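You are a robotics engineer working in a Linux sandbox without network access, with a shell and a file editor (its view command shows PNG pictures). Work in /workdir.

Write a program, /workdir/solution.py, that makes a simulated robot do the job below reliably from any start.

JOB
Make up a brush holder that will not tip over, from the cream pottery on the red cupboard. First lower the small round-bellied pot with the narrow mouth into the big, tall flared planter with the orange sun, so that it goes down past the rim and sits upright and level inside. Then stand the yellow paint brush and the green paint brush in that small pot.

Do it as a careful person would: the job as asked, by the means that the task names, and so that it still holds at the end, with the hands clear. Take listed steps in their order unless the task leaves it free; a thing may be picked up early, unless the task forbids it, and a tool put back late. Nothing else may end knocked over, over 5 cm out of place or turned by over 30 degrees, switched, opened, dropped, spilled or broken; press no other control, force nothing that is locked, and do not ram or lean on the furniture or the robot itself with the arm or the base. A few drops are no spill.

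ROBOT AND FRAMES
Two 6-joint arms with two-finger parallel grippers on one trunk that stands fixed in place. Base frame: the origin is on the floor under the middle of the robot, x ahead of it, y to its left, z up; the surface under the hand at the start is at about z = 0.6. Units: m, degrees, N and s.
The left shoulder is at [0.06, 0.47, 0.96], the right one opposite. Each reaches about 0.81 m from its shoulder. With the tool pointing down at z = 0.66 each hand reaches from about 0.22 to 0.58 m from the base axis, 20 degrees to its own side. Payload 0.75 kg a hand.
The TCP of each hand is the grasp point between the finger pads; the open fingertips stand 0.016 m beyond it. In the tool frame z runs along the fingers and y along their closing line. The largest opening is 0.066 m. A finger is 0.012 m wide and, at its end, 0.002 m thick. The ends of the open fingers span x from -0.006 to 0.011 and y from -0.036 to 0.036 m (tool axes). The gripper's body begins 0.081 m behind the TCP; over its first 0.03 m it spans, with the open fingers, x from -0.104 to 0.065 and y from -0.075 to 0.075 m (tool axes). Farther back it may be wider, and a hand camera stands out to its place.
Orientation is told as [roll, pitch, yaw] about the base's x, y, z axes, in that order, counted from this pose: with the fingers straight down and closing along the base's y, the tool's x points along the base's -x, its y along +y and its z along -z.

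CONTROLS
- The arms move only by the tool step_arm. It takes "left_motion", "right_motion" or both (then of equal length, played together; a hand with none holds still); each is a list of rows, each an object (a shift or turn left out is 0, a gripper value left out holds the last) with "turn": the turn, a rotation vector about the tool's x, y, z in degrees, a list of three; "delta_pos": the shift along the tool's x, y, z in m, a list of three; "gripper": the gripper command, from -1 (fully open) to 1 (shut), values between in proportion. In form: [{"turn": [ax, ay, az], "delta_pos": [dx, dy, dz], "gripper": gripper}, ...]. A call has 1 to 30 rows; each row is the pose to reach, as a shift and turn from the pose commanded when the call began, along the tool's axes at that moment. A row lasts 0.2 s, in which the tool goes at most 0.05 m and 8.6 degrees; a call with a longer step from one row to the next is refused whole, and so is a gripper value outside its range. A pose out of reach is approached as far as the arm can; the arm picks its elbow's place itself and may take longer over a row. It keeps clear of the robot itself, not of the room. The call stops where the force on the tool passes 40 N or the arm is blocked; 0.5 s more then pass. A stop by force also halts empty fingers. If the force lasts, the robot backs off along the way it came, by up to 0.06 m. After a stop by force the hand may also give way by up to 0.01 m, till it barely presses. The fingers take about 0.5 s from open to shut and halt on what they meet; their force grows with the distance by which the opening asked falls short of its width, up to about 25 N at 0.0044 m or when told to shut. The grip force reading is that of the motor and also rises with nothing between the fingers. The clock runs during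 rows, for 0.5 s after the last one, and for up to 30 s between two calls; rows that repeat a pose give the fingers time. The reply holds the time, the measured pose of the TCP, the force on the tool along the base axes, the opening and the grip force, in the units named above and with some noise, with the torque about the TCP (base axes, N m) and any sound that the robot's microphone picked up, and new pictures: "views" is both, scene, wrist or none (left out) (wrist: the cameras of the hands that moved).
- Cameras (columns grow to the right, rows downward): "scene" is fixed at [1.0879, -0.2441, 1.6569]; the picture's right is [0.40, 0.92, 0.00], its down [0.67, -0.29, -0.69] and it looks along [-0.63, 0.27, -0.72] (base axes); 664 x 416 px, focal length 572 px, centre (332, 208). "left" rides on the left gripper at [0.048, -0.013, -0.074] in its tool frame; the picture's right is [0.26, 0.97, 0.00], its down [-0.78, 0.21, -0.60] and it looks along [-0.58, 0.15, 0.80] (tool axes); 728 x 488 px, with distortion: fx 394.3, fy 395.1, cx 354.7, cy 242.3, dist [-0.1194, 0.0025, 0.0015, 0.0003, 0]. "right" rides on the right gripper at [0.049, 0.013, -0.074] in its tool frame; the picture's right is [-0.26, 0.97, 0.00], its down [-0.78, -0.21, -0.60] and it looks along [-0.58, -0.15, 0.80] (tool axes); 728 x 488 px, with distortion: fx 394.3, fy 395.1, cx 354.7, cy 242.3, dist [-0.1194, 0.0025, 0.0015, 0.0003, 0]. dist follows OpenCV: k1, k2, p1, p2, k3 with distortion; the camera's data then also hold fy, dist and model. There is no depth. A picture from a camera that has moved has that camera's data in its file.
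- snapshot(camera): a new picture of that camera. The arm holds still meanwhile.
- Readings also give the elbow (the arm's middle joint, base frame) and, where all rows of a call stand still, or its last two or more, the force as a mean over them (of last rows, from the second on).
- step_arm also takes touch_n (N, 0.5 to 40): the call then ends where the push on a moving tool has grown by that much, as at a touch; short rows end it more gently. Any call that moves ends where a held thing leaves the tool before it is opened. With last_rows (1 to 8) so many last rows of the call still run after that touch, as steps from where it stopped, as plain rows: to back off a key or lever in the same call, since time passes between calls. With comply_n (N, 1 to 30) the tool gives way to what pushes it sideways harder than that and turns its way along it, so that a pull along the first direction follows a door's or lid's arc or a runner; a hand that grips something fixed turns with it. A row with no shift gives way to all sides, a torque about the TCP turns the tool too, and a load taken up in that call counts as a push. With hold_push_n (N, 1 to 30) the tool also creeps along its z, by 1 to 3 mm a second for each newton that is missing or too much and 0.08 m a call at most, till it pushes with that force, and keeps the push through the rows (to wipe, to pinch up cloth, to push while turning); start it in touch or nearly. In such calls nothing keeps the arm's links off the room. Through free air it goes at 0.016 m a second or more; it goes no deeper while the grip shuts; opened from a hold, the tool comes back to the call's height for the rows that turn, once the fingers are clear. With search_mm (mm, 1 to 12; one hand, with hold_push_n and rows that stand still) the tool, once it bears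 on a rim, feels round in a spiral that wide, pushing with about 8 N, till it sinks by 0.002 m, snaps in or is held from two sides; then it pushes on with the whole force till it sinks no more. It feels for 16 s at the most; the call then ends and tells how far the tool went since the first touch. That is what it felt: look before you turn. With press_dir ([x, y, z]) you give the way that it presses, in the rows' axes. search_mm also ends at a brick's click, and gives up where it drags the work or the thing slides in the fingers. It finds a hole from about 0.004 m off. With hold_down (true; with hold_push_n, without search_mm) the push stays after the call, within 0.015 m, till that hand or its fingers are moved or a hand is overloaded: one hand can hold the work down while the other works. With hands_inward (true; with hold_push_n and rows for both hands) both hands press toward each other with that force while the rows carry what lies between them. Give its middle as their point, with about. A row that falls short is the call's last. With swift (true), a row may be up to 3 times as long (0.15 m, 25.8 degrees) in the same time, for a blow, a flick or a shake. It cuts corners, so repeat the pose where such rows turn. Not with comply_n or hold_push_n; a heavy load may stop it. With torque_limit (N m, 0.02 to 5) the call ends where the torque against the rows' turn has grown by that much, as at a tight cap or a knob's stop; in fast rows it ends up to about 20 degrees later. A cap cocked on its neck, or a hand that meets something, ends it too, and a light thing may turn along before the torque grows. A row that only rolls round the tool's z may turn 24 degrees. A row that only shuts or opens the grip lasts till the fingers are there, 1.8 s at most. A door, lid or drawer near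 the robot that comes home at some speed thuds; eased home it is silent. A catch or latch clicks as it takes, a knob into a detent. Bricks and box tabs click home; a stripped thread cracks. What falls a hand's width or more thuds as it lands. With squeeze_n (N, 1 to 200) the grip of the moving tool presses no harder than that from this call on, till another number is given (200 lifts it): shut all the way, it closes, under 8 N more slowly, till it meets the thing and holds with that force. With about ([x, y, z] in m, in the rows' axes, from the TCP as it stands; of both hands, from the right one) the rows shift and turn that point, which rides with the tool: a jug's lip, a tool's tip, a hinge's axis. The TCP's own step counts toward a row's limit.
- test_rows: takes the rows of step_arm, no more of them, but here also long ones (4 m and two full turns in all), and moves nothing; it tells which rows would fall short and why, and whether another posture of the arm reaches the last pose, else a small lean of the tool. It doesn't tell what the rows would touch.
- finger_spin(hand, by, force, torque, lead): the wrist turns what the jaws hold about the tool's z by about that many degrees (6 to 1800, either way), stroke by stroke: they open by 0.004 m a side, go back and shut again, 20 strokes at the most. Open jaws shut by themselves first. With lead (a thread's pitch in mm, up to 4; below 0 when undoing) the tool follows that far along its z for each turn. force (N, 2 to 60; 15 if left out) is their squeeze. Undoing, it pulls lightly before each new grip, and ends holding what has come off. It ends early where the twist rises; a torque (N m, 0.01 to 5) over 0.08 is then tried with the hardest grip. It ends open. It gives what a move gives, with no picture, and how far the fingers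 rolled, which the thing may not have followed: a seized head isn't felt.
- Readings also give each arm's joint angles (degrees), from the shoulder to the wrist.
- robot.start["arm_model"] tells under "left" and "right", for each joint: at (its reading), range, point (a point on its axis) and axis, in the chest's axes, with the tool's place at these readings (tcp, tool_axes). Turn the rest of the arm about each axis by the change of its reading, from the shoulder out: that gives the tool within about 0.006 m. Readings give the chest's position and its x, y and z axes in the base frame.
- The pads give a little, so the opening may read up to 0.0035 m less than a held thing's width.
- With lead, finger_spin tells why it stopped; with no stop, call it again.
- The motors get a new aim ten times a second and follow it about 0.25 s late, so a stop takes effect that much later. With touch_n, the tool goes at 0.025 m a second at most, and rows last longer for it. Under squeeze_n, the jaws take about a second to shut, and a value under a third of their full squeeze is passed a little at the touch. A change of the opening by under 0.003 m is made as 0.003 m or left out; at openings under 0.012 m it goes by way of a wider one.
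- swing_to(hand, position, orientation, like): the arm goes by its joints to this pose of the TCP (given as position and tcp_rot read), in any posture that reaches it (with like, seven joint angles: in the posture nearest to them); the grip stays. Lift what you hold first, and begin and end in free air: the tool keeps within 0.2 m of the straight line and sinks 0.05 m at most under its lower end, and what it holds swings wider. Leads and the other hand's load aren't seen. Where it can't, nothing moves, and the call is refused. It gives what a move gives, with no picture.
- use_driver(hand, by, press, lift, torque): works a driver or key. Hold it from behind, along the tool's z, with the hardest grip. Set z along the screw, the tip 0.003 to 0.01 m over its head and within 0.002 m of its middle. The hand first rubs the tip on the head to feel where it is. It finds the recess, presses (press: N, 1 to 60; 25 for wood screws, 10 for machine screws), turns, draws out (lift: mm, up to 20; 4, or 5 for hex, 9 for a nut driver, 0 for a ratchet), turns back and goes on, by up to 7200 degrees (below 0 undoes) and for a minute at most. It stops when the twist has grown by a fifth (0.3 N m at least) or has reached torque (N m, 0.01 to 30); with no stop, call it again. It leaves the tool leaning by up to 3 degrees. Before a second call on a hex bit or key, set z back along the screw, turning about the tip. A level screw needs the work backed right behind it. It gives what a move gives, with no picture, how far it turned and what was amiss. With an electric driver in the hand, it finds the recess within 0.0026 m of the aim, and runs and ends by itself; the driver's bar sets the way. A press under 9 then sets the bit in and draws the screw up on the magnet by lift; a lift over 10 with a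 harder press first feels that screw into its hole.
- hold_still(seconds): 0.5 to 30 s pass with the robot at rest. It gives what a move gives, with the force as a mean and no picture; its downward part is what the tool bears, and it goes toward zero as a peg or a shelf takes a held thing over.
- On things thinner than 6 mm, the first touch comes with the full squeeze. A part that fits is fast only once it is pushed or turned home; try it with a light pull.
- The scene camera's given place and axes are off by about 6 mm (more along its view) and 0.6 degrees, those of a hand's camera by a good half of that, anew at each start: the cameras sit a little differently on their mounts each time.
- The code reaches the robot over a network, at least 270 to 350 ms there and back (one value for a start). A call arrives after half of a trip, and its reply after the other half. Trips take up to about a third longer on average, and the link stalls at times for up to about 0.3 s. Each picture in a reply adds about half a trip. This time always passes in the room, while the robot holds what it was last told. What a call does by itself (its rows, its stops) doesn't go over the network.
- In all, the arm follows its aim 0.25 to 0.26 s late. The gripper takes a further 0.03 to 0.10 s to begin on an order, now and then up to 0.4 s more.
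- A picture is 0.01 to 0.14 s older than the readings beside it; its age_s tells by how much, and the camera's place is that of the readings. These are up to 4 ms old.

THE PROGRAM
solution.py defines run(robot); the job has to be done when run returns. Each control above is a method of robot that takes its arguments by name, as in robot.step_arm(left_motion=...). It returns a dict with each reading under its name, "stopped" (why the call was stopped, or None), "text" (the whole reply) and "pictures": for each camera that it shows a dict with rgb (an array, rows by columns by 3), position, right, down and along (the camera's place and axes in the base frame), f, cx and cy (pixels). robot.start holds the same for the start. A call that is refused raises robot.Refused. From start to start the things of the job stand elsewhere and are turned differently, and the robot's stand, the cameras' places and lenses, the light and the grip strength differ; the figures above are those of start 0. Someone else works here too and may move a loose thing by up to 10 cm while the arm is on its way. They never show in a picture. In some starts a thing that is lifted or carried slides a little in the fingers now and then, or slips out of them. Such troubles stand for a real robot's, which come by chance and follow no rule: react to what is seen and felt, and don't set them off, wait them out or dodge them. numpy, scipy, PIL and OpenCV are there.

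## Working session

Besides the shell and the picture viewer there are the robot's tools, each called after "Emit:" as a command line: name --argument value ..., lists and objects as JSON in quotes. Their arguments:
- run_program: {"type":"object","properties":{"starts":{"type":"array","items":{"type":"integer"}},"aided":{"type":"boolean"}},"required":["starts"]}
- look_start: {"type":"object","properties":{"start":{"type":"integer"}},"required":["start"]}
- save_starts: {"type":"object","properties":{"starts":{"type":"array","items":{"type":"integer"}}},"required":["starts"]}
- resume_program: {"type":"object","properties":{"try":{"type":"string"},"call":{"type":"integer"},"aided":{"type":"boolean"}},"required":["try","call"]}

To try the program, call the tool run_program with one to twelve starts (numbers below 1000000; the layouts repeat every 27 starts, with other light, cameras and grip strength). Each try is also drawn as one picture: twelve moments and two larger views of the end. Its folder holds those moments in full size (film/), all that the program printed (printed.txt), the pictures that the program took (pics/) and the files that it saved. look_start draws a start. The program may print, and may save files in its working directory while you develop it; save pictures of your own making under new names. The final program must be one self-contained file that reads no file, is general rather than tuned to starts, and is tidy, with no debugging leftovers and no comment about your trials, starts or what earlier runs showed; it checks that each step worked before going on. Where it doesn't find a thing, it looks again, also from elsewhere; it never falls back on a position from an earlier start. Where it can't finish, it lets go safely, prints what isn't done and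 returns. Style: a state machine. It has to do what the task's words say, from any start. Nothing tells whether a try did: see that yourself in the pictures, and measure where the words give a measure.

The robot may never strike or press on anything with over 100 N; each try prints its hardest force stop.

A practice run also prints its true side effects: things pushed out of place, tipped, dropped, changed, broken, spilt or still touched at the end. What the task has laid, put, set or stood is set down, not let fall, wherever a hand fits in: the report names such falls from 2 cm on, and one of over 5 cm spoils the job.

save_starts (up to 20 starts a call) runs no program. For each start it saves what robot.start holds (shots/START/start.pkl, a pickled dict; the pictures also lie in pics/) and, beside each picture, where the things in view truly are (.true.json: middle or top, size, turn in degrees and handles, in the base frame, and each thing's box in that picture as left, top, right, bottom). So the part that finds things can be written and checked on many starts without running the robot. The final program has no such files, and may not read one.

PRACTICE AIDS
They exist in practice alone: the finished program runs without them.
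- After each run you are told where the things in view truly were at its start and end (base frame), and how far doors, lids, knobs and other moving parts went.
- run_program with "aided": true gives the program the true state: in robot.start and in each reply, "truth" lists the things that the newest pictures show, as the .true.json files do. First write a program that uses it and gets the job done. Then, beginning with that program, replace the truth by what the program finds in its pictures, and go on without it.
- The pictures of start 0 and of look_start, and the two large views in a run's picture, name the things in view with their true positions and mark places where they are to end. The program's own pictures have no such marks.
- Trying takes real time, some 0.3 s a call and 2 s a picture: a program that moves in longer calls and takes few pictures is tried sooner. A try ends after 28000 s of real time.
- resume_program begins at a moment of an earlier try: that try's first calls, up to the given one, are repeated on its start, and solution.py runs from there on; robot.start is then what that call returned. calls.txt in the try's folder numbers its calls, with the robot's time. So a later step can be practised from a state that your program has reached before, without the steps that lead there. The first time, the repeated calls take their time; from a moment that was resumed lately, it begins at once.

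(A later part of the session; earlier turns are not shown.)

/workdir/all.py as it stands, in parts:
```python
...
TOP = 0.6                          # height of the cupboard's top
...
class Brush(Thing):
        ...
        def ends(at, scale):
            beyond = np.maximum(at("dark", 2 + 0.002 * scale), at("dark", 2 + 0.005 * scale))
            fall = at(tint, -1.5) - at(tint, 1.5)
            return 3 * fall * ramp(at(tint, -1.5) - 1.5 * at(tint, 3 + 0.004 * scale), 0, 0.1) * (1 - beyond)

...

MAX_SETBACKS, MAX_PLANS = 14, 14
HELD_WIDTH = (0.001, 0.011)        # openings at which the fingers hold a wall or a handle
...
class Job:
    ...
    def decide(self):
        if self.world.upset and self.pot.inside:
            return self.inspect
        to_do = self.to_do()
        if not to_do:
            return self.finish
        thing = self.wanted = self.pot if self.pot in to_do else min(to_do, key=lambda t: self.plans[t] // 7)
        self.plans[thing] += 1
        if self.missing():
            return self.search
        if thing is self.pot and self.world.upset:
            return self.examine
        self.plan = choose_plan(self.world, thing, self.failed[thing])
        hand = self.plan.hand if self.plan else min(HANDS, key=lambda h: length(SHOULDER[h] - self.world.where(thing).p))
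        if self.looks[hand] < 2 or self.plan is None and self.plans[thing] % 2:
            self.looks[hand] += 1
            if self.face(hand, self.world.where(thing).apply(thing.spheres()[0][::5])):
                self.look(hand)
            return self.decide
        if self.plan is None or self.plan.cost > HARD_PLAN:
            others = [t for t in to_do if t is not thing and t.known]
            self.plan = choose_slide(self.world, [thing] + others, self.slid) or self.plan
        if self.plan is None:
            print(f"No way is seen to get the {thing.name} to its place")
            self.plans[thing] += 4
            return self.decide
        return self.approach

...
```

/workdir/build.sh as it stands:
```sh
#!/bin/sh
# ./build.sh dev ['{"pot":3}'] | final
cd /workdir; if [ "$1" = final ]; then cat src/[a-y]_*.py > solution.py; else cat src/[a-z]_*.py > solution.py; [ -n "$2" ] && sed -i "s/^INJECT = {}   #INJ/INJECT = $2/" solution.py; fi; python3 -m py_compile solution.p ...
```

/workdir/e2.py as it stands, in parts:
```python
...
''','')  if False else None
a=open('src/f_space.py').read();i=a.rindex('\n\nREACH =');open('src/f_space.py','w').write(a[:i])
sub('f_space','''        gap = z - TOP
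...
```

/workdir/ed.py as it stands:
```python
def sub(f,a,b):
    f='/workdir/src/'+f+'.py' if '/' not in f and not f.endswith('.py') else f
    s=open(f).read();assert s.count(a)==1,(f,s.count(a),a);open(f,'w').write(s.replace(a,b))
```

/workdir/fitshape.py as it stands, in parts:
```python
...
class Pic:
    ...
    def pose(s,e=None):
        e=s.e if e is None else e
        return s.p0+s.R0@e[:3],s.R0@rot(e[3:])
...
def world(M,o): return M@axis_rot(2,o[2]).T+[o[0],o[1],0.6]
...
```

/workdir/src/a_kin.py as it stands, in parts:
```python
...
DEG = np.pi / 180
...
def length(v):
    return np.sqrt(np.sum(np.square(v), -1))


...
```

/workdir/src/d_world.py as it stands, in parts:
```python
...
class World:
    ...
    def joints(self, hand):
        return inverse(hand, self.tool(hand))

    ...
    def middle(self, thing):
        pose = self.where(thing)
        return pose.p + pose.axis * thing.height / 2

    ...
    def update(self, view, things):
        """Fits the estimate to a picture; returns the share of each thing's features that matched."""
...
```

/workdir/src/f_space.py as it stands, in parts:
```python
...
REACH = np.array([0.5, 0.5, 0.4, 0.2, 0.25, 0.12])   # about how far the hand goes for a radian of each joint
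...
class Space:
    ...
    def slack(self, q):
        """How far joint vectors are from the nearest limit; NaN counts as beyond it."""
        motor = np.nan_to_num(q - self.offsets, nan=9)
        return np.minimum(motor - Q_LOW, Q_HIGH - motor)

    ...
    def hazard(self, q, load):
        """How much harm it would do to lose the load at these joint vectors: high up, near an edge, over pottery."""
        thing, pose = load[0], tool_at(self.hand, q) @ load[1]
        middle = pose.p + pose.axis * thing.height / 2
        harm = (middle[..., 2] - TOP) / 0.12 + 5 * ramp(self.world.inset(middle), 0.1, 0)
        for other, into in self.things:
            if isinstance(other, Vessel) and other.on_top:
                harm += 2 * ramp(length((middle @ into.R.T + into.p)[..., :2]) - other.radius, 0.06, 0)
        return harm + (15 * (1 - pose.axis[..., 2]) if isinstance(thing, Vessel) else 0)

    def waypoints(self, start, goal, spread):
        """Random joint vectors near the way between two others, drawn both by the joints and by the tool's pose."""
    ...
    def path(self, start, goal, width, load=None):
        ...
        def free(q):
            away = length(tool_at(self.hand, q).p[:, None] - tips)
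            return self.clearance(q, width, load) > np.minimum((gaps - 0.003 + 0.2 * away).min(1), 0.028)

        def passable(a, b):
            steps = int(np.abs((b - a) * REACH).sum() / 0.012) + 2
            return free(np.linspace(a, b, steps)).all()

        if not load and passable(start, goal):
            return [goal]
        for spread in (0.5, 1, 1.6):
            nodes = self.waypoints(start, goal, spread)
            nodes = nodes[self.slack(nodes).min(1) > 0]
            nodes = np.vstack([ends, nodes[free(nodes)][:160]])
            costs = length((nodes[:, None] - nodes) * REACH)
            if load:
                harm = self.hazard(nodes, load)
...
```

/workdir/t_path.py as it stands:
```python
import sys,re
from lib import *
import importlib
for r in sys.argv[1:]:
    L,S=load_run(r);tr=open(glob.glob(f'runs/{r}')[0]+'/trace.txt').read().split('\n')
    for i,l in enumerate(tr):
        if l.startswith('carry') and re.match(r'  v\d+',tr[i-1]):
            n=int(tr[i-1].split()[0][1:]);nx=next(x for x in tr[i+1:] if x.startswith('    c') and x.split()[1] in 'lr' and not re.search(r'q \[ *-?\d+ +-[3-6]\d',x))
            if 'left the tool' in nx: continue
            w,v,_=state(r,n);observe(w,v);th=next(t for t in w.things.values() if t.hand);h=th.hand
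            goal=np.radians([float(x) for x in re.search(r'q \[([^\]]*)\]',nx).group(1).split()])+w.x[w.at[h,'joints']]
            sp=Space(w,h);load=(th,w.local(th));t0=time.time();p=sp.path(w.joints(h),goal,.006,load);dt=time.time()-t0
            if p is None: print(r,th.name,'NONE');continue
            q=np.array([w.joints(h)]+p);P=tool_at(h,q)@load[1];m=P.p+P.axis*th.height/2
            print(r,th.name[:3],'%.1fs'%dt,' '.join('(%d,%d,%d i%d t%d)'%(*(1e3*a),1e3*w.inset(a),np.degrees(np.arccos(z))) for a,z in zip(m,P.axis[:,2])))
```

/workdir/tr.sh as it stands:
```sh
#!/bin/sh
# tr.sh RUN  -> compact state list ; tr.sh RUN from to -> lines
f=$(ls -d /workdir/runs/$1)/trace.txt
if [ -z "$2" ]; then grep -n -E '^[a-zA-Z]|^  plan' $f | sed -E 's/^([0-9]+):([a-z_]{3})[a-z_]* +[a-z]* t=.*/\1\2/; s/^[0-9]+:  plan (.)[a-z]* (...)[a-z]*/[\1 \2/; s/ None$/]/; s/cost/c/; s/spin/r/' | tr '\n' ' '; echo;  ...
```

```bash
cd /workdir && python3 - <<'E'
from ed import sub
s=open('src/f_space.py').read()
i=s.index('        if not load and passable(start, goal):')
s=s[:i]+'''        def best_route(nodes):
            nodes = nodes[self.slack(nodes).min(1) > 0]
            nodes = np.vstack([ends, nodes[free(nodes)][:160]])
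            costs = length((nodes[:, None] - nodes) * REACH)
            if load:
                harm = self.hazard(nodes, load)
                costs *= 0.3 + (harm[:, None] + harm + 4 * self.hazard((nodes[:, None] + nodes) / 2, load)) / 6
            route = lazy_route(costs + 0.06, lambda i, j: passable(nodes[i], nodes[j]))
            return None if route is None else nodes[route[1:]]

        if not load and passable(start, goal):
            return ends[1:]
        for spread in (0.5, 1, 1.6):
            route = best_route(self.waypoints(start, goal, spread))
            if route is not None:
                break
        for spread in (5 * DEG, 2.5 * DEG):
            if load and route is not None and len(route) > 1:
                near = np.tile(route[:-1], (80, 1))
                near[len(route) - 1:] += spread * self.world.random.standard_normal(near[len(route) - 1:].shape)
                better = best_route(near)
                route = route if better is None else better
        return route


def lazy_route(costs, passable):
    """The cheapest route from node 0 to node 1, or None; only edges that it would use are tested."""
    checked = set()
    for _ in range(300):
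        before = dijkstra(costs, indices=1, return_predecessors=True)[1]
        if before[0] < 0:
            break
        route = [0]
        while route[-1] != 1:
            route.append(before[route[-1]])
        blocked = next((edge for edge in zip(route, route[1:]) if edge not in checked and not passable(*edge)), None)
        if blocked is None:
            return route
        checked.update(zip(route, route[1:route.index(blocked[1])]))
        costs[blocked] = costs[blocked[::-1]] = 0
    return None
'''
s=s.replace('np.minimum((gaps - 0.003 + 0.2 * away).min(1), 0.028)','np.minimum((gaps - 0.003 + 0.2 * away).min(1), 0.025)')
s=s.replace('''        middle = pose.p + pose.axis * thing.height / 2
        harm = (middle[..., 2] - TOP) / 0.12''','''        middle = pose.p + pose.axis * thing.height / 2
        harm = ((middle[..., 2] - TOP) / 0.12) ** 2''')
open('src/f_space.py','w').write(s)
sub('i_job','MAX_SETBACKS, MAX_PLANS = 14, 14','MAX_SETBACKS, MAX_PLANS = 16, 28')
sub('i_job','self.plans[thing] += 4','self.plans[thing] += 6')
sub('t_path.py','q=np.array([w.joints(h)]+p)','q=np.array([w.joints(h),*p])')
E
python3 t_path.py 011_start25 011_start24 011_start20 011_start18; ./build.sh dev '{"pot":2,"yellow":2,"green":2,"range":(.3,1.)}'
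```

```text
011_start25 pot 0.1s (431,-253,663 i195 t12) (545,-294,732 i81 t19)
011_start25 pot 0.1s (558,-225,676 i70 t1) (450,-251,671 i177 t0)
011_start25 pot 3.1s (447,-250,676 i180 t0) (515,-261,734 i112 t7) (510,-127,805 i118 t11) (527,-72,768 i101 t1)
011_start25 yel 0.8s (260,-261,642 i31 t89) (467,-261,667 i161 t66) (523,-113,798 i106 t54) (505,-56,826 i124 t22)
011_start25 gre 0.1s (582,-278,642 i46 t90) (463,-226,636 i165 t91) (377,-203,631 i148 t90)
011_start25 gre 0.2s (377,-201,649 i148 t96) (497,-262,726 i131 t100) (540,-88,827 i89 t11)
011_start25 gre 0.0s (547,-84,828 i82 t11) (544,-88,829 i85 t11)
011_start24 pot 0.1s (407,128,668 i199 t4) (416,167,721 i166 t5)
011_start24 pot 2.9s (482,166,672 i122 t5) (360,219,675 i169 t4) (394,231,796 i137 t14) (350,361,773 i74 t0)
011_start24 yel 0.6s (274,-4,640 i8 t89) (378,161,672 i199 t74) (351,322,823 i103 t27) (340,370,834 i76 t12)
011_start24 gre 0.7s (420,272,642 i91 t90) (348,121,638 i150 t87) (390,309,830 i86 t19) (367,374,826 i55 t12)
011_start20 pot 0.1s (382,-135,671 i164 t5) (299,-74,665 i81 t0)
011_start20 pot 1.1s (292,-70,666 i74 t5) (424,-34,793 i193 t10) (496,34,769 i120 t1)
011_start20 yel 1.0s (235,-135,640 i17 t90) (393,-97,653 i175 t80) (501,-102,694 i117 t50) (523,0,812 i94 t39) (465,45,826 i152 t22)
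011_start20 gre 0.3s (551,-315,641 i68 t88) (470,-187,639 i148 t90) (517,-144,676 i101 t95) (531,-87,734 i86 t97) (510,17,829 i107 t11)
011_start18 pot 1.1s (458,177,669 i134 t3) (472,168,729 i131 t9) (423,195,783 i148 t10) (341,244,773 i173 t1)
011_start18 yel 0.4s (398,-31,644 i82 t90) (372,94,658 i150 t70) (409,184,816 i160 t43) (320,223,826 i198 t11)
011_start18 gre 0.1s (565,172,640 i55 t91) (492,153,668 i121 t103) (352,77,633 i125 t90)
011_start18 gre 0.7s (351,73,642 i121 t89) (331,91,676 i119 t58) (337,134,813 i153 t41) (369,241,825 i148 t21)
2304 solution.py
```

Emit:
run_program --starts '[27,28,30,32]' --aided true

```text
start 27: the program ran to its end; ended at 542 s after 209 calls; force stops 0; side effects: none; picture: runs/013_start27/film.png
truly, at the start (base frame, m): sun pinch pot middle [0.449, 0.086, 0.641], turned -53.0 degrees; sun planter top [0.351, 0.182, 0.607], turned -136.0 degrees; paint brush middle [0.277, -0.013, 0.604], turned -36.0 degrees; paint brush middle [0.54, 0.215, 0.604], turned -57.0 degrees; envelope pack middle [0.499, 0.389, 1.024], turned -45.0 degrees; striped mug middle [0.403, 0.53, 1.051], turned -45.0 degrees; voucher stand middle [0.554, 0.451, 1.105], turned -45.0 degrees; saucer middle [0.654, 0.287, 1.03], turned -53.0 degrees; cream bud vase middle [0.654, 0.287, 1.078], turned -53.0 degrees; sun bowl middle [0.555, -0.019, 0.636], turned -65.0 degrees; doodled cup middle [0.623, -0.169, 0.635], turned -53.0 degrees; candle holder middle [0.735, 0.205, 1.039], turned -45.0 degrees; sun planter middle [0.351, 0.182, 0.657], turned -136.0 degrees; candle middle [0.735, 0.205, 1.135], turned -45.0 degrees
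truly, at the end (base frame, m): sun pinch pot middle [0.336, 0.156, 0.648], turned 100.0 degrees; sun planter top [0.333, 0.158, 0.607], turned -136.0 degrees; paint brush middle [0.375, 0.171, 0.717], turned 63.0 degrees; sun cup top [0.336, 0.156, 0.614], turned 100.0 degrees; paint brush middle [0.312, 0.14, 0.689], turned -148.0 degrees; striped mug middle [0.403, 0.53, 1.051], turned -45.0 degrees; envelope pack middle [0.499, 0.389, 1.024], turned -45.0 degrees; voucher stand middle [0.554, 0.451, 1.105], turned -45.0 degrees; cream bud vase middle [0.654, 0.287, 1.078], turned -53.0 degrees; saucer middle [0.654, 0.287, 1.03], turned -53.0 degrees
truly, parts that move: red cupboard right door turns from 0 (shut) to 110 (open) degrees: 0 at the start, 0 to 0 on the way, 0 at the end
Setback: injected drop of pot
Setback: injected drop of pot
Setback: injected drop of yellow
Setback: injected drop of yellow
What is needed for the yellow was not found
Setback: the green is not between the fingers
Setback: injected drop of green
Setback: injected drop of green
Done: the pot sits in the planter and both brushes stand in it

start 28: the program ran to its end; ended at 357 s after 142 calls; force stops 0; side effects: sun planter was pushed out of place; picture: runs/013_start28/film.png
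truly, at the start (base frame, m): sun pinch pot middle [0.395, 0.147, 0.641], turned -165.0 degrees; sun planter top [0.348, 0.327, 0.607], turned -126.0 degrees; paint brush middle [0.285, 0.026, 0.604], turned -24.0 degrees; paint brush middle [0.484, 0.205, 0.604], turned 131.0 degrees; envelope pack middle [0.464, 0.424, 1.024], turned -45.0 degrees; striped mug middle [0.368, 0.566, 1.051], turned -45.0 degrees; voucher stand middle [0.519, 0.487, 1.105], turned -45.0 degrees; saucer middle [0.618, 0.322, 1.03], turned -53.0 degrees; cream bud vase middle [0.618, 0.322, 1.078], turned -53.0 degrees; glazed vase middle [0.254, 0.679, 1.086], turned 88.0 degrees; sun planter middle [0.348, 0.327, 0.657], turned -126.0 degrees; sun bowl middle [0.52, 0.017, 0.636], turned -65.0 degrees; candle holder middle [0.7, 0.241, 1.039], turned -45.0 degrees; candle middle [0.7, 0.241, 1.135], turned -45.0 degrees
truly, at the end (base frame, m): sun pinch pot middle [0.342, 0.341, 0.641], turned -42.0 degrees; paint brush middle [0.285, 0.026, 0.604], turned -24.0 degrees; sun cup top [0.342, 0.341, 0.607], turned -42.0 degrees; paint brush middle [0.484, 0.205, 0.604], turned 131.0 degrees; envelope pack middle [0.464, 0.424, 1.024], turned -45.0 degrees; striped mug middle [0.368, 0.566, 1.051], turned -45.0 degrees; voucher stand middle [0.519, 0.487, 1.105], turned -45.0 degrees; glazed vase middle [0.254, 0.679, 1.086], turned 88.0 degrees; saucer middle [0.618, 0.322, 1.03], turned -53.0 degrees; cream bud vase middle [0.618, 0.322, 1.078], turned -53.0 degrees; sun planter middle [0.358, 0.441, 0.657], turned -114.0 degrees; key bunch middle [0.147, 0.269, 0.61], turned -25.0 degrees; rota sheet middle [0.139, 0.262, 0.601], its own corners [[0.024, 0.328, 0.601], [0.045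, 0.169, 0.6], [0.253, 0.197, 0.605], [0.232, 0.355, 0.6]], 100% lying open
truly, parts that move: red cupboard right door turns from 0 (shut) to 110 (open) degrees: 0 at the start, 0 to 0 on the way, 0 at the end
Setback: injected drop of pot
Setback: injected drop of pot
What is needed for the pot was not found
Not done: the small pot does not sit level in the planter; the yellow brush does not stand in the pot; the green brush does not stand in the pot

start 30: the program ran to its end; ended at 211 s after 78 calls; force stops 0; side effects: sun cup tipped; picture: runs/013_start30/film.png
truly, at the start (base frame, m): sun pinch pot middle [0.409, -0.231, 0.641], turned -104.0 degrees; sun planter top [0.464, -0.052, 0.607], turned -67.0 degrees; paint brush middle [0.237, -0.264, 0.604], turned -96.0 degrees; paint brush middle [0.518, -0.356, 0.604], turned 90.0 degrees; terracotta cup middle [0.625, -0.608, 1.054], turned -98.0 degrees; card pack middle [0.662, -0.493, 1.059], turned -90.0 degrees; card holder middle [0.661, -0.493, 1.072], turned -90.0 degrees; candle holder middle [0.665, -0.375, 1.039], turned -90.0 degrees; key bunch middle [0.295, 0.036, 0.61], turned -70.0 degrees; sun planter middle [0.464, -0.052, 0.657], turned -67.0 degrees; rota sheet middle [0.283, 0.037, 0.601], its own corners [[0.249, 0.165, 0.601], [0.152, 0.038, 0.6], [0.318, -0.09, 0.605], [0.415, 0.037, 0.6]], 100% lying open; envelope pack middle [0.628, -0.078, 1.024], turned -90.0 degrees; saucer middle [0.665, -0.259, 1.03], turned -98.0 degrees; cream bud vase middle [0.665, -0.259, 1.078], turned -98.0 degrees; sun bowl middle [0.379, -0.406, 0.636], turned -110.0 degrees; doodled cup middle [0.32, -0.56, 0.635], turned -98.0 degrees
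truly, at the end (base frame, m): sun pinch pot middle [0.465, -0.054, 0.662], turned -177.0 degrees; sun planter top [0.465, -0.05, 0.607], turned -70.0 degrees; paint brush middle [0.237, -0.264, 0.604], turned -96.0 degrees; sun cup top [0.466, -0.087, 0.664], turned -177.0 degrees; paint brush middle [0.518, -0.356, 0.604], turned 90.0 degrees; sun bowl middle [0.379, -0.406, 0.636], turned -110.0 degrees; candle holder middle [0.665, -0.375, 1.039], turned -90.0 degrees; card pack middle [0.662, -0.493, 1.059], turned -90.0 degrees; card holder middle [0.661, -0.493, 1.072], turned -90.0 degrees; terracotta cup middle [0.625, -0.608, 1.054], turned -98.0 degrees; doodled cup middle [0.32, -0.56, 0.635], turned -98.0 degrees; candle middle [0.665, -0.375, 1.135], turned -90.0 degrees; saucer middle [0.665, -0.259, 1.03], turned -98.0 degrees; cream bud vase middle [0.665, -0.259, 1.078], turned -98.0 degrees
Setback: injected drop of pot
What is needed for the pot was not found
What is needed for the pot was not found
Not done: the small pot does not sit level in the planter; the yellow brush does not stand in the pot; the green brush does not stand in the pot

start 32: the program ran to its end; ended at 887 s after 365 calls; force stops 1, the hardest at 40 N; side effects: none; picture: runs/013_start32/film.png
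truly, at the start (base frame, m): sun pinch pot middle [0.351, -0.194, 0.641], turned -168.0 degrees; sun planter top [0.465, 0.008, 0.607], turned -170.0 degrees; paint brush middle [0.265, -0.209, 0.604], turned -98.0 degrees; paint brush middle [0.503, -0.306, 0.604], turned 99.0 degrees; sun bowl middle [0.379, -0.356, 0.636], turned -110.0 degrees; sun planter middle [0.465, 0.008, 0.657], turned -170.0 degrees; key bunch middle [0.295, 0.086, 0.61], turned -70.0 degrees; rota sheet middle [0.283, 0.087, 0.601], its own corners [[0.249, 0.215, 0.601], [0.152, 0.088, 0.6], [0.318, -0.04, 0.605], [0.415, 0.087, 0.6]], 100% lying open; doodled cup middle [0.32, -0.51, 0.635], turned -98.0 degrees; candle holder middle [0.665, -0.325, 1.039], turned -90.0 degrees; envelope pack middle [0.628, -0.028, 1.024], turned -90.0 degrees; saucer middle [0.665, -0.21, 1.03], turned -98.0 degrees; cream bud vase middle [0.665, -0.21, 1.078], turned -98.0 degrees; striped mug middle [0.66, 0.14, 1.051], turned -90.0 degrees
truly, at the end (base frame, m): sun pinch pot middle [0.468, 0.01, 0.648], turned 40.0 degrees; paint brush middle [0.555, 0.0, 0.604], turned 59.0 degrees; paint brush middle [0.491, -0.046, 0.713], turned -18.0 degrees; candle middle [0.665, -0.325, 1.135], turned -90.0 degrees; candle holder middle [0.665, -0.325, 1.039], turned -90.0 degrees; card pack middle [0.662, -0.444, 1.059], turned -90.0 degrees; card holder middle [0.661, -0.444, 1.072], turned -90.0 degrees; terracotta cup middle [0.625, -0.558, 1.054], turned -98.0 degrees; cream bud vase middle [0.665, -0.21, 1.078], turned -98.0 degrees; saucer middle [0.665, -0.21, 1.03], turned -98.0 degrees
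Setback: the right arm stopped in row 7 (right hand): the held thing left the tool; the commanded pose is now the measured one
Setback: injected drop of pot
Setback: injected drop of pot
Setback: the right arm stopped in row 1 (right hand): the force on the tool passed its limit at 40 N (the readings are from after the stop); the commanded pose is now the measured one
Setback: injected drop of yellow
Setback: injected drop of yellow
No way is seen to get the yellow to its place
Setback: injected drop of green
What is needed for the green was not found
No way is seen to get the yellow to its place
No way is seen to get the yellow to its place
What is needed for the green was not found
No way is seen to get the yellow to its place
Not done: the yellow brush does not stand in the pot; the green brush does not stand in the pot
```

```bash
cd /workdir; for s in 27 28 30 32; do ./tr.sh 013_start$s | cut -c1-1500; grep -n -A8 INJECTED runs/013_start$s/trace.txt | grep -E 'INJ|TRUE' | cut -c1-140; done
```

```text
1sur 10dec 15dec [l pot g0 r0 c2.9] 17app 22gra 26lif 31car 34:SETBACK injected drop of pot 35rec 39dec 40exa 52dec 58dec [r pot g21 r300 c6.8 [400.  25. 600.] 60app 65gra 71lif 76car 79:SETBACK injected drop of pot 80rec 84dec 85exa 98dec [l pot g0 r0 c2.9] 100app 105gra 109lif 114car 119low 129rel 132ins 137dec [r yel s141 p25 r0 c0.8] 139app 145gra 150lif 155car 158:SETBACK injected drop of yellow 159rec 163dec [l yel s141 p25 r0 c2.1] 165app 171gra 176lif 181car 184:SETBACK injected drop of yellow 185rec 189dec 190sea 247dec [l gre s80 p-15f r0 c4.2 [305.   77.9 604. ] 249app 255gra 260:SETBACK the green is not between the fingers 261rec 266dec 267sea 272dec [l gre s105 p5 r-19 c6.1 [570.  122.1 604. ] 274app 279gra 285lif 290car 293:SETBACK injected drop of green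 294rec 299dec [l pot g14 r340 c4.2] 301app 307gra 312lif 317car 322low 331rel 334ins 339dec [l gre s140 p5 r10 c2.6] 341app 346gra 352lif 357car 360:SETBACK injected drop of green 361rec 365dec [l gre s140 p5 r10 c2.8] 367app 372gra 378lif 383car 389low 399rel 401ins 406dec 407fin 
32:  INJECTED pot 14 of 19 [350.3 182.6 777.1] t1
38-     TRUE br[277,-13,604]t0y-36 br[540,215,604]t0y-57 pla[351,182,657]t0y-136 pot[389,71,641]t70y5
77:  INJECTED pot 16 of 25 [389.8  18.2 667.6] t17
83-     TRUE br[277,-13,604]t0y-36 br[540,215,604]t0y-57 pla[351,182,657]t0y-136 pot[382,26,641]t0y65
156:  INJECTED yellow 23 of 40 [404.  113.3 768.1] t75
162-     TRUE br[406,93,604]t90y-145 br[540,215,604]t0y-57 pla[351,182,656]t0y-136 pot[350,182,648]t0y112
182:  INJECTED yellow 35 of 39 [381.  172.2 824.4] t22
188-     TRUE br[411,190,713]t103y52 br[540,215,604]t0y-57 pla[351,182,656]t0y-136 pot[349,184,648]t0y112
291:  INJECTED green 29 of 38 [518.4 186.  636.3] t88
298-     TRUE br[374,164,717]t90y49 br[517,173,604]t0y164 pla[330,160,656]t0y-138 pot[325,163,648]t0y112
358:  INJECTED green 16 of 23 [329.1 158.  819.4] t32
364-     TRUE br[375,171,717]t90y63 br[528,142,604]t90y164 pla[333,158,656]t0y-136 pot[336,156,648]t0y100
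1sur 10dec 15dec [l pot g0 r10 c2.9] 17app 24gra 28lif 33car 36:SETBACK injected drop of pot 37rec 41dec 42exa 54dec [l pot g-0 r0 c0.0 [399.  218.3 600. ] 56app 61pus 66dec 67exa 79dec [l pot g14 r40 c3.1] 81app 86gra 90lif 95car 98:SETBACK injected drop of pot 99rec 103dec 104exa 116dec [l pot g-0 r0 c0.0 [364.6 196.2 600. ] 118app 124pus 128dec 129exa 141dec [l pot g-0 r0 c3.1 [347.9 227.8 600. ] 143app 148pus 152dec 153exa 165dec [l pot g-0 r0 c12.9 [331.4 261.1 600. ] 167app 172pus 176dec 177exa 186dec 187sea 192dec 193exa 202dec 203sea 208dec 209exa 218dec 219sea 224dec 225exa 237dec [l pot g-8 r0 c14.1 [334.  327.9 600. ] 239app 244pus 248dec 249exa 261dec 262sea 315dec 316fin 
34:  INJECTED pot 12 of 22 [378.8 265.3 784.9] t7
40-     TRUE br[285,26,604]t0y-24 br[484,205,604]t0y131 pla[347,329,657]t0y-125 pot[402,163,641]t70y-131
96:  INJECTED pot 7 of 14 [362.3 289.5 771.1] t4
102-     TRUE br[285,26,604]t0y-24 br[484,205,604]t0y131 pla[345,337,657]t0y-121 pot[390,145,641]t70y-21
1sur 10dec 15dec [r pot g0 r110 c2.9] 17app 22gra 26lif 31car 34:SETBACK injected drop of pot 35rec 39dec 40sea 96dec 97sea 153dec 154fin 
32:  INJECTED pot 16 of 19 [460.  -60.2 771.4] t0
38-     TRUE br[237,-264,604]t0y-96 br[518,-356,604]t0y90 pla[465,-50,656]t0y-70 pot[465,-54,662]t93y-177
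1sur 10dec 15dec [r pot g21 r60 c3.6] 17app 22gra 26lif 31car 37low 42rel 47dec [r pot g21 r50 c3.6] 49app 54gra 58lif 60:SETBACK the right arm stopped in row 7 (right hand): the held thing left the tool; the commanded pose is now the measured one 61rec 66dec 67exa 79dec [r pot g21 r250 c3.6] 81app 86gra 90lif 95car 102low 107rel 112dec [r pot g21 r40 c3.6] 114app 119gra 123lif 128car 133low 138rel 143dec [r pot g21 r250 c3.6] 145app 150gra 154lif 159car 162:SETBACK injected drop of pot 163rec 167dec 168exa 180dec [r pot g21 r40 c3.6] 182app 188gra 192lif 197car 203low 209rel 214dec [r pot g21 r40 c3.6] 216app 221gra 225lif 230car 235low 241rel 246dec [r pot g21 r230 c3.6] 248app 253gra 257lif 262car 265:SETBACK injected drop of pot 266rec 270dec 271exa 283dec [r pot g21 r60 c3.6] 285app 290gra 295lif 300car 305low 311rel 316dec [r pot g21 r50 c3.6] 318app 323gra 327lif 332car 337low 342rel 347dec [r pot g21 r70 c3.6] 349app 354gra 358lif 363car 369low 374rel 379dec [r pot g21 r40 c3.6] 381app 386gra 390lif 395car 400car 406low 411rel 416dec [r pot g21 r60 c3.6] 418app 423gra 427lif 432car 439low 448rel 451ins 456dec [r yel s140 p15 r-10 c2.4] 458app 464gra 471:SETBACK the right arm stopped in row 1 (right hand): the force on the tool passed its limit at 40 N (the readings are from after the stop); the commanded pose is now the measured one 472rec 477dec [r yel s105 p-5 r-10 c3.4 [330.  -72.1 604. ] 479app 484gra 490lif 495car 498:SETBACK injected drop of yellow 499rec 504dec
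160:  INJECTED pot 26 of 60 [ 470.8 -181.6  715.4] t37
166-     TRUE br[265,-209,604]t0y-98 br[503,-306,604]t2y99 pla[465,8,657]t0y-170 pot[470,-203,646]t11y-27
263:  INJECTED pot 29 of 49 [ 367.2 -110.   746.5] t22
269-     TRUE br[265,-209,604]t0y-98 br[504,-306,604]t0y99 pla[465,8,657]t0y-170 pot[379,-148,641]t0y149
496:  INJECTED yellow 2 of 9 [ 341.2 -167.   636.1] t92
503-     TRUE br[257,-198,604]t180y-90 br[504,-306,604]t0y99 pla[465,8,656]t0y-170 pot[467,10,648]t0y39
525:  INJECTED yellow 34 of 45 [492.1 -34.5 829.8] t21
531-     TRUE br[504,-306,604]t0y99 br[555,0,604]t90y59 pla[465,8,656]t0y-170 pot[467,10,648]t0y39
553:  INJECTED green 19 of 25 [479.2   3.8 819. ] t24
560-     TRUE br[489,-47,714]t76y-20 br[555,0,604]t90y59 pla[465,8,656]t0y-170 pot[467,10,648]t0y40
```

```bash
cd /workdir && ./tr.sh 013_start32 15 47 150; ./tr.sh 013_start32 456 476 150
```

```text
decide pot t=16 w 66.1 66.1
 plan right pot g21 spin60 cost3.6 None
approach pot t=16 w 66.1 66.1
 c8 r err [1.3 -1.8 -1.3] 0.4deg q [27 39 18 52 39 13] F [-12.4 -5.5 6.6] w33.8 
 v6 s pot[345,-201,600] pla[459,-1,600] yel[261,-217,604]t90y-98 gre[496,-312,604]t90y99 pot67/84 pla65/66 yel18/18 gre18/18
 v7 r pot[345,-202,600] pla[459,-1,600] yel[261,-217,604]t90y-98 gre[496,-313,604]t90y99 pot157/188 pla30/36 yel12/12 gre9/9
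 TRUE br[265,-209,604]t0y-98 br[503,-306,604]t0y99 pla[465,8,657]t0y-170 pot[351,-194,641]t0y-168
grasp pot t=21 w 66.1 33.8
 c10 r err [0.7 -2. 0.5] 0.5deg q [31 47 14 59 35 8] F [-8.3 -6.8 8.6] w33.8 
 v8 r pot[345,-202,600] pla[459,-1,600] yel[261,-217,604]t90y-98 gre[496,-313,604]t90y99 pot136/185 pla15/28 yel9/9
 TRUE br[265,-209,604]t0y-98 br[503,-306,604]t0y99 pla[465,8,657]t0y-170 pot[351,-194,641]t0y-168
lift pot t=27 w 66.1 5.3
 c13 r err [-3.4 0.2 -8.4] 0.8deg q [31 42 16 55 37 13] F [12. 6.8 -15.1] w4.9 
 v9 s pot*[343,-194,627]t5 pla[459,-1,600] yel[261,-217,604]t90y-98 gre[496,-313,604]t90y99 pot50/85 pla66/66 yel18/18 gre18/18
 v10 r pot*[344,-193,629]t5 pla[459,-1,600] yel[261,-217,604]t90y-98 gre[496,-313,604]t90y99 pot119/188 pla38/46 yel9/9 gre0/2
 TRUE br[265,-209,604]t0y-98 br[503,-306,604]t0y99 pla[465,8,657]t0y-170 pot[349,-188,670]t4y-170
carry pot t=30 w 66.1 4.9
 c15 r err [1.8 -1.5 0.5] 0.3deg q [33 47 3 45 32 54] F [-12.1 -8.7 5.3] w4.6 
 v11 s pot*[400,-146,631]t4 pla[459,-1,600] yel[261,-217,604]t90y-98 gre[496,-313,604]t90y99 pot57/87 pla64/66 yel18/18 gre18/18
 v12 r pot*[400,-148,629]t3 pla[459,-1,600] yel[261,-217,604]t90y-98 gre[497,-313,604]t90y99 pot117/188 pla12/18 yel1/1 gre6/6
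 TRUE br[265,-209,604]t0y-98 br[503,-306,604]t0y99 pla[465,8,657]t0y-170 pot[406,-142,670]t4y160
 c17 r err [-3.5 0.6 -1.4] 0.2deg q [35 47 2 38 31 62] F [-0.8 -2.1 -11.9] w4.6 
lower pot t=38 w 66.1 4.6
 c18 r err [-0.8 2.3 0.5] 0.2deg q [35 50 1 39 30 60] F [-11.3 -7.8 6.7] w4.6 
 c19 r err [0.3 2.1 3.2] 0.4deg q [35 51 0 40 29 58] F [-12.5 -8.4 10.6] w4.6 
 v13 r pot*[401,-148,599] pla[459,-1,600] yel[261,-217,604]t90y-98 gre[497,-313,604]t90y99 pot119/188 pla3/4 gre3/3
 TRUE br[265,-209,604]t0y-98 br[503,-306,604]t0y99 pla[465,8,657]t0y-170 pot[406,-140,641]t1y159
release pot t=42 w 66.1 4.6
 c22 r err [-2.5 0.3 1.7] 0.2deg q [33 42 6 38 32 60] F [12.4 9.1 -12.6] w34.6 
 v14 s pot[401,-147,600] pla[459,-1,600] yel[261,-217,604]t90y-98 gre[497,-313,604]t90y99 pot67/78 pla58/66 yel18/18 gre18/18
 v15 r pot[400,-148,600] pla[459,-1,600] yel[261,-218,604]t90y-98 gre[497,-314,604]t90y99 pot154/188 pla7/7 yel10/10 gre13/13
 TRUE br[265,-209,604]t0y-98 br[503,-306,604]t0y99 pla[465,8,657]t0y-170 pot[406,-139,641]t0y159
decide pot t=48 w 66.1 34.6
decide pot t=500 w 66.1 66.1
 plan right yellow s140 p15 spin-10 cost2.4 None
approach yellow t=500 w 66.1 66.1
 c232 r err [9.1 3.8 4.8] 1.2deg q [32 36 44 78 18 -122] F [8.6 6.2 -13. ] w31.9 
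 v147 s pot@[464,5,606]t2 pla[460,2,600] yel[262,-215,604]t90y-98 gre[498,-311,602]t90y99 pot48/48 pla65/66 yel18/18 gre18/18
 v148 r pot@[464,5,606]t2 pla[460,2,600] yel[261,-214,604]t90y-98 gre[498,-311,602]t90y99 pla23/67 yel18/18
 TRUE br[265,-209,604]t0y-98 br[504,-306,604]t0y99 pla[465,8,656]t0y-170 pot[467,10,648]t0y39
 c234 r err [2.1 -0.3 1.3] 0.8deg q [33 36 46 83 18 -128] F [3.4 0.9 3.5] w31.9 
grasp yellow t=511 w 66.1 31.9
 c235 r err [-3.5 -0.9 0.2] 0.4deg q [33 46 42 99 17 -144] F [-4.1 -4.2 10.7] w31.9 
 c236 r err [-0.2 0.1 -0.4] 0.3deg q [33 46 41 98 17 -143] F [-3.2 -3.3 7.8] w31.9 
 c237 r err [0.4 -1.3 1. ] 0.3deg q [33 49 40 103 17 -148] F [-6.1 -6. 18.5] w31.5 
 v149 r pot@[464,5,606]t2 pla[460,2,600] yel[261,-214,604]t90y-98 gre[498,-311,602]t90y99 pla0/28 yel18/18
 TRUE br[265,-209,604]t0y-98 br[504,-306,604]t0y99 pla[465,8,656]t0y-170 pot[467,10,648]t0y39
 c239 r err [1.6 -1.3 1.4] 0.6deg q [33 49 40 104 17 -149] F [-5.1 -9.2 20.2] w11.8 
SETBACK the right arm stopped in row 1 (right hand): the force on the tool passed its limit at 40 N (the readings are from after the stop); the comman
recover yellow t=522 w 66.1 8.0
 c243 r err [0.1 -0.8 0.3] 0.4deg q [29 36 46 78 18 -126] F [5.9 6. -14.6] w17.9 
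 v150 s pot@[464,5,606]t2 pla[460,2,600] yel[261,-214,604]t90y-98 gre[498,-311,602]t90y99 pot48/48 pla65/66 yel18/18 gre18/18
 v151 r pot@[464,5,606]t2 pla[460,2,600] yel[261,-214,604]t90y-98 gre[498,-311,602]t90y99 pla20/58 yel18/18
 TRUE br[265,-210,604]t0y-98 br[504,-306,604]t0y99 pla[465,8,656]t0y-170 pot[467,10,648]t0y39
```

```bash
cd /workdir && ./tr.sh 013_start28 42 78 120 | grep -v '  v[0-9]* s'; ./tr.sh 013_start28 116 176 110 | grep -E 'TRUE|push|^ c|plan|v[0-9]+ l' | sed -E 's/br\[[^ ]* //g; s/yel.*//'
```

```text
examine pot t=47 w 34.1 66.0
 c21 l err [0.6 -2.1 3. ] 0.5deg q [-38 28 17 -16 44 -14] F [-9.1 7. 5.3] w66.0 
 v13 s pot[397,198,628]t71y-88 pla[344,322,600] yel[284,25,604]t90y-24 gre[479,203,604]t90y131 pot82/83 pla27/42 yel18/1
 v14 l pot[398,198,628]t72y-88 pla[345,324,600] yel[284,26,604]t90y-24 gre[480,203,604]t90y131 pot69/109 pla25/41 yel2/2
 TRUE br[285,26,604]t0y-24 br[484,205,604]t0y131 pla[347,329,657]t0y-125 pot[402,163,641]t70y-131
 c23 l err [-0.9 0.9 0.7] 0.5deg q [-38 20 5 -15 71 -34] F [1.1 -0.4 -9.7] w66.0 
 v15 s pot[398,198,628]t72y-88 pla[345,323,600] yel[284,26,604]t90y-24 gre[479,203,604]t90y131 pot83/83 pla36/42 yel18/1
 v16 l pot[398,199,628]t72y-88 pla[345,324,600] yel[285,26,604]t90y-24 gre[479,203,604]t90y131 pot49/72 pla61/136 yel7/7
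 TRUE br[285,26,604]t0y-24 br[484,205,604]t0y131 pla[347,329,657]t0y-125 pot[402,163,641]t70y-131
 v17 s pot[399,198,628]t71y-90 pla[345,324,600] yel[285,26,604]t90y-24 gre[479,203,604]t90y131 pot83/83 pla39/43 yel18/1
 v18 l pot[399,198,627]t71y-89 pla[345,324,600] yel[285,26,604]t90y-24 gre[479,204,604]t90y131 pot50/71 pla67/137 yel7/7
 TRUE br[285,26,604]t0y-24 br[484,205,604]t0y131 pla[347,329,657]t0y-125 pot[402,163,641]t70y-131
decide pot t=56 w 66.0 66.0
 plan left pot g-0 spin0 cost0.0 [399. 218.3 600. ]
approach pot t=56 w 66.0 66.0
 c26 l err [1.5 1.4 -0.4] 0.5deg q [-47 46 -9 1 53 -141] F [-9.1 10.9 5.5] w34.1 
 v19 s pot[399,198,627]t71y-89 pla[345,324,600] yel[285,26,604]t90y-24 gre[479,203,604]t90y131 pot71/83 pla35/43 yel18/1
 v20 l pot[399,198,627]t70y-89 pla[345,324,600] yel[285,26,604]t90y-24 gre[479,203,604]t90y131 pot137/176 pla36/86 yel11
 TRUE br[285,26,604]t0y-24 br[484,205,604]t0y131 pla[347,329,657]t0y-125 pot[402,163,641]t70y-131
push pot t=62 w 34.1 66.0
 c28 l err [-0.7 -2.9 1.7] 0.4deg q [-47 52 -10 1 46 -140] F [-5.5 6. 7. ] w34.1 
 c29 l err [-0.7 1.3 -0.4] 0.6deg q [-47 53 -10 1 47 -141] F [-0.1 -1.8 3.1] w34.1 
 c30 l err [-0.1 -0.5 1. ] 0.2deg q [-38 42 10 0 37 -132] F [11.7 -9.9 -9.8] w34.1 
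 c31 l err [-0.9 0.9 1.8] 0.4deg q [-38 34 11 1 44 -132] F [10.7 -8. -9.3] w34.1 
decide pot t=73 w 34.1 66.0
examine pot t=73 w 34.1 66.0
 c32 l err [-0.6 1.5 0.6] 0.4deg q [-31 20 29 -27 23 -120] F [12. -8. -6.9] w66.0 
 v21 s pot[399,231,600] pla[345,324,600] yel[285,26,604]t90y-24 gre[479,203,604]t90y131 pot72/81 pla23/43 yel18/18 gre18
 v22 l pot[399,231,600] pla[345,324,600] yel[285,26,604]t90y-24 gre[479,203,604]t90y131 pot126/139 pla68/117 yel18/18 gr
 TRUE br[285,26,604]t0y-24 br[484,205,604]t0y131 pla[347,330,657]t0y-124 pot[402,234,641]t0y-97
 c34 l err [-0.2 3.9 -0.5] 0.6deg q [-47 34 8 16 43 -161] F [-9.2 10.8 2.4] w66.0 
 v23 s pot[399,231,600] pla[345,324,600] yel[285,26,604]t90y-24 gre[479,203,604]t90y131 pot59/81 pla28/42 yel18/18 gre18
 v24 l pot[399,231,600] pla[345,324,600] yel[285,26,604]t90y-24 gre[479,203,604]t90y131 pot129/155 pla65/114 yel2/2 gre1
 TRUE br[285,26,604]t0y-24 br[484,205,604]t0y131 pla[347,330,657]t0y-124 pot[402,234,641]t0y-97
 v25 s pot[399,231,600] pla[345,324,600] yel[285,26,604]t90y-24 gre[480,203,604]t90y131 pot60/81 pla28/42 yel18/18 gre18
 v26 l pot[399,231,600] pla[345,324,600] yel[285,26,604]t90y-24 gre[479,203,604]t90y131 pot129/155 pla65/114 yel2/2 gre1
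 TRUE br[285,26,604]t0y-24 br[484,205,604]t0y131 pla[347,330,657]t0y-124 pot[402,234,641]t0y-97
 plan left pot g-0 spin0 cost0.0 [364.6 196.2 600. ]
 c53 l err [0.2 0.7 2.9] 0.5deg q [-47 47 -13 1 55 16] F [-10.4 11.6 4.8] w34.1 
 v41 l pot[373,178,628]t71y-66 pla[345,326,600] 
 TRUE pla[345,337,657]t0y-121 pot[390,145,641]t70y-21
 c55 l err [0.4 -0.6 0.1] 0.3deg q [-47 48 -14 1 55 15] F [-11.3 14.2 5. ] w34.1 
push pot t=124 w 34.1 66.0
 c56 l err [0.2 -2. -0.6] 0.2deg q [-47 56 -16 1 50 15] F [-10.5 11.5 7.9] w34.1 
 c57 l err [-0.8 -1. -1.2] 0.2deg q [-43 42 11 2 37 20] F [9.4 -11. -10.2] w34.1 
 c58 l err [-1.8 1.4 -2.4] 0.6deg q [-43 34 12 1 44 20] F [8.8 -9.2 -9.9] w34.1 
 c59 l err [0.4 -1.5 1.3] 0.2deg q [-56 33 17 36 50 53] F [7. -8.7 -9.7] w66.0 
 v43 l pot[355,210,628]t72y-69 pla[345,326,600] 
 TRUE pla[345,337,657]t0y-121 pot[371,176,641]t70y-24
 c61 l err [-1. 0.1 0.4] 0.3deg q [-50 30 1 21 60 136] F [-0.2 -0.5 -8.8] w66.0 
 v45 l pot[355,209,628]t71y-69 pla[345,326,600] 
 TRUE pla[345,337,657]t0y-121 pot[371,176,641]t70y-24
 v47 l pot[355,209,628]t71y-69 pla[345,326,600] 
 TRUE pla[345,337,657]t0y-121 pot[371,176,641]t70y-24
 plan left pot g-0 spin0 cost3.1 [347.9 227.8 600. ]
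 c64 l err [0.6 -2. 2. ] 0.4deg q [-47 42 -2 2 50 19] F [-9.5 8.6 6.2] w34.1 
 v49 l pot[355,209,628]t71y-69 pla[344,326,600] 
 TRUE pla[345,337,657]t0y-121 pot[371,176,641]t70y-24
push pot t=152 w 34.1 66.0
 c66 l err [1.6 -0.1 -0.7] 0.4deg q [-47 50 -4 2 44 18] F [-9.6 9.4 7.6] w34.1 
 c67 l err [-1.1 -1.2 -0.3] 0.7deg q [-42 38 20 1 31 23] F [8.3 -8.3 -8.8] w34.1 
 c68 l err [-0.7 0.3 -0.9] 0.5deg q [-41 30 21 1 39 23] F [6.6 -6.7 -9.8] w34.1 
 c69 l err [0.1 -0.3 0.4] 0.7deg q [-40 42 -2 1 76 11] F [-11.8 8.9 4. ] w66.0 
 v51 l pot[337,241,626]t68y-70 pla[339,334,600] 
 TRUE pla[345,337,657]t0y-121 pot[352,208,641]t70y-27
 c71 l err [-3.3 -0.7 2.6] 0.2deg q [-39 24 -2 9 89 48] F [0.7 -0.7 -9.1] w66.0 
 v53 l pot[337,242,627]t71y-71 pla[342,334,600] 
 TRUE pla[345,337,657]t0y-121 pot[352,208,641]t70y-27
 v55 l pot[338,242,627]t71y-72 pla[342,334,600] 
 TRUE pla[345,337,657]t0y-121 pot[352,208,641]t70y-27
 plan left pot g-0 spin0 cost12.9 [331.4 261.1 600. ]
 c74 l err [-0. -3.2 0.9] 0.6deg q [-50 49 -14 8 71 15] F [-3.6 5.5 4.7] w34.1 
 v57 l pot[338,242,627]t71y-72 pla[342,334,600] 
 TRUE pla[345,337,657]t0y-121 pot[352,208,641]t70y-27
push pot t=176 w 34.1 66.0
 c76 l err [0.4 2.2 -1.7] 0.4deg q [-49 54 -10 9 63 15] F [2.6 -4. 4. ] w34.1 
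 c77 l err [-0.9 0.7 -2.8] 0.5deg q [-44 42 15 12 49 16] F [9.8 -11.5 -11.2] w33.8 
 c78 l err [0.4 1.1 -1.6] 0.4deg q [-45 36 12 11 58 18] F [-0.3 1.2 -9.9] w34.1 
```

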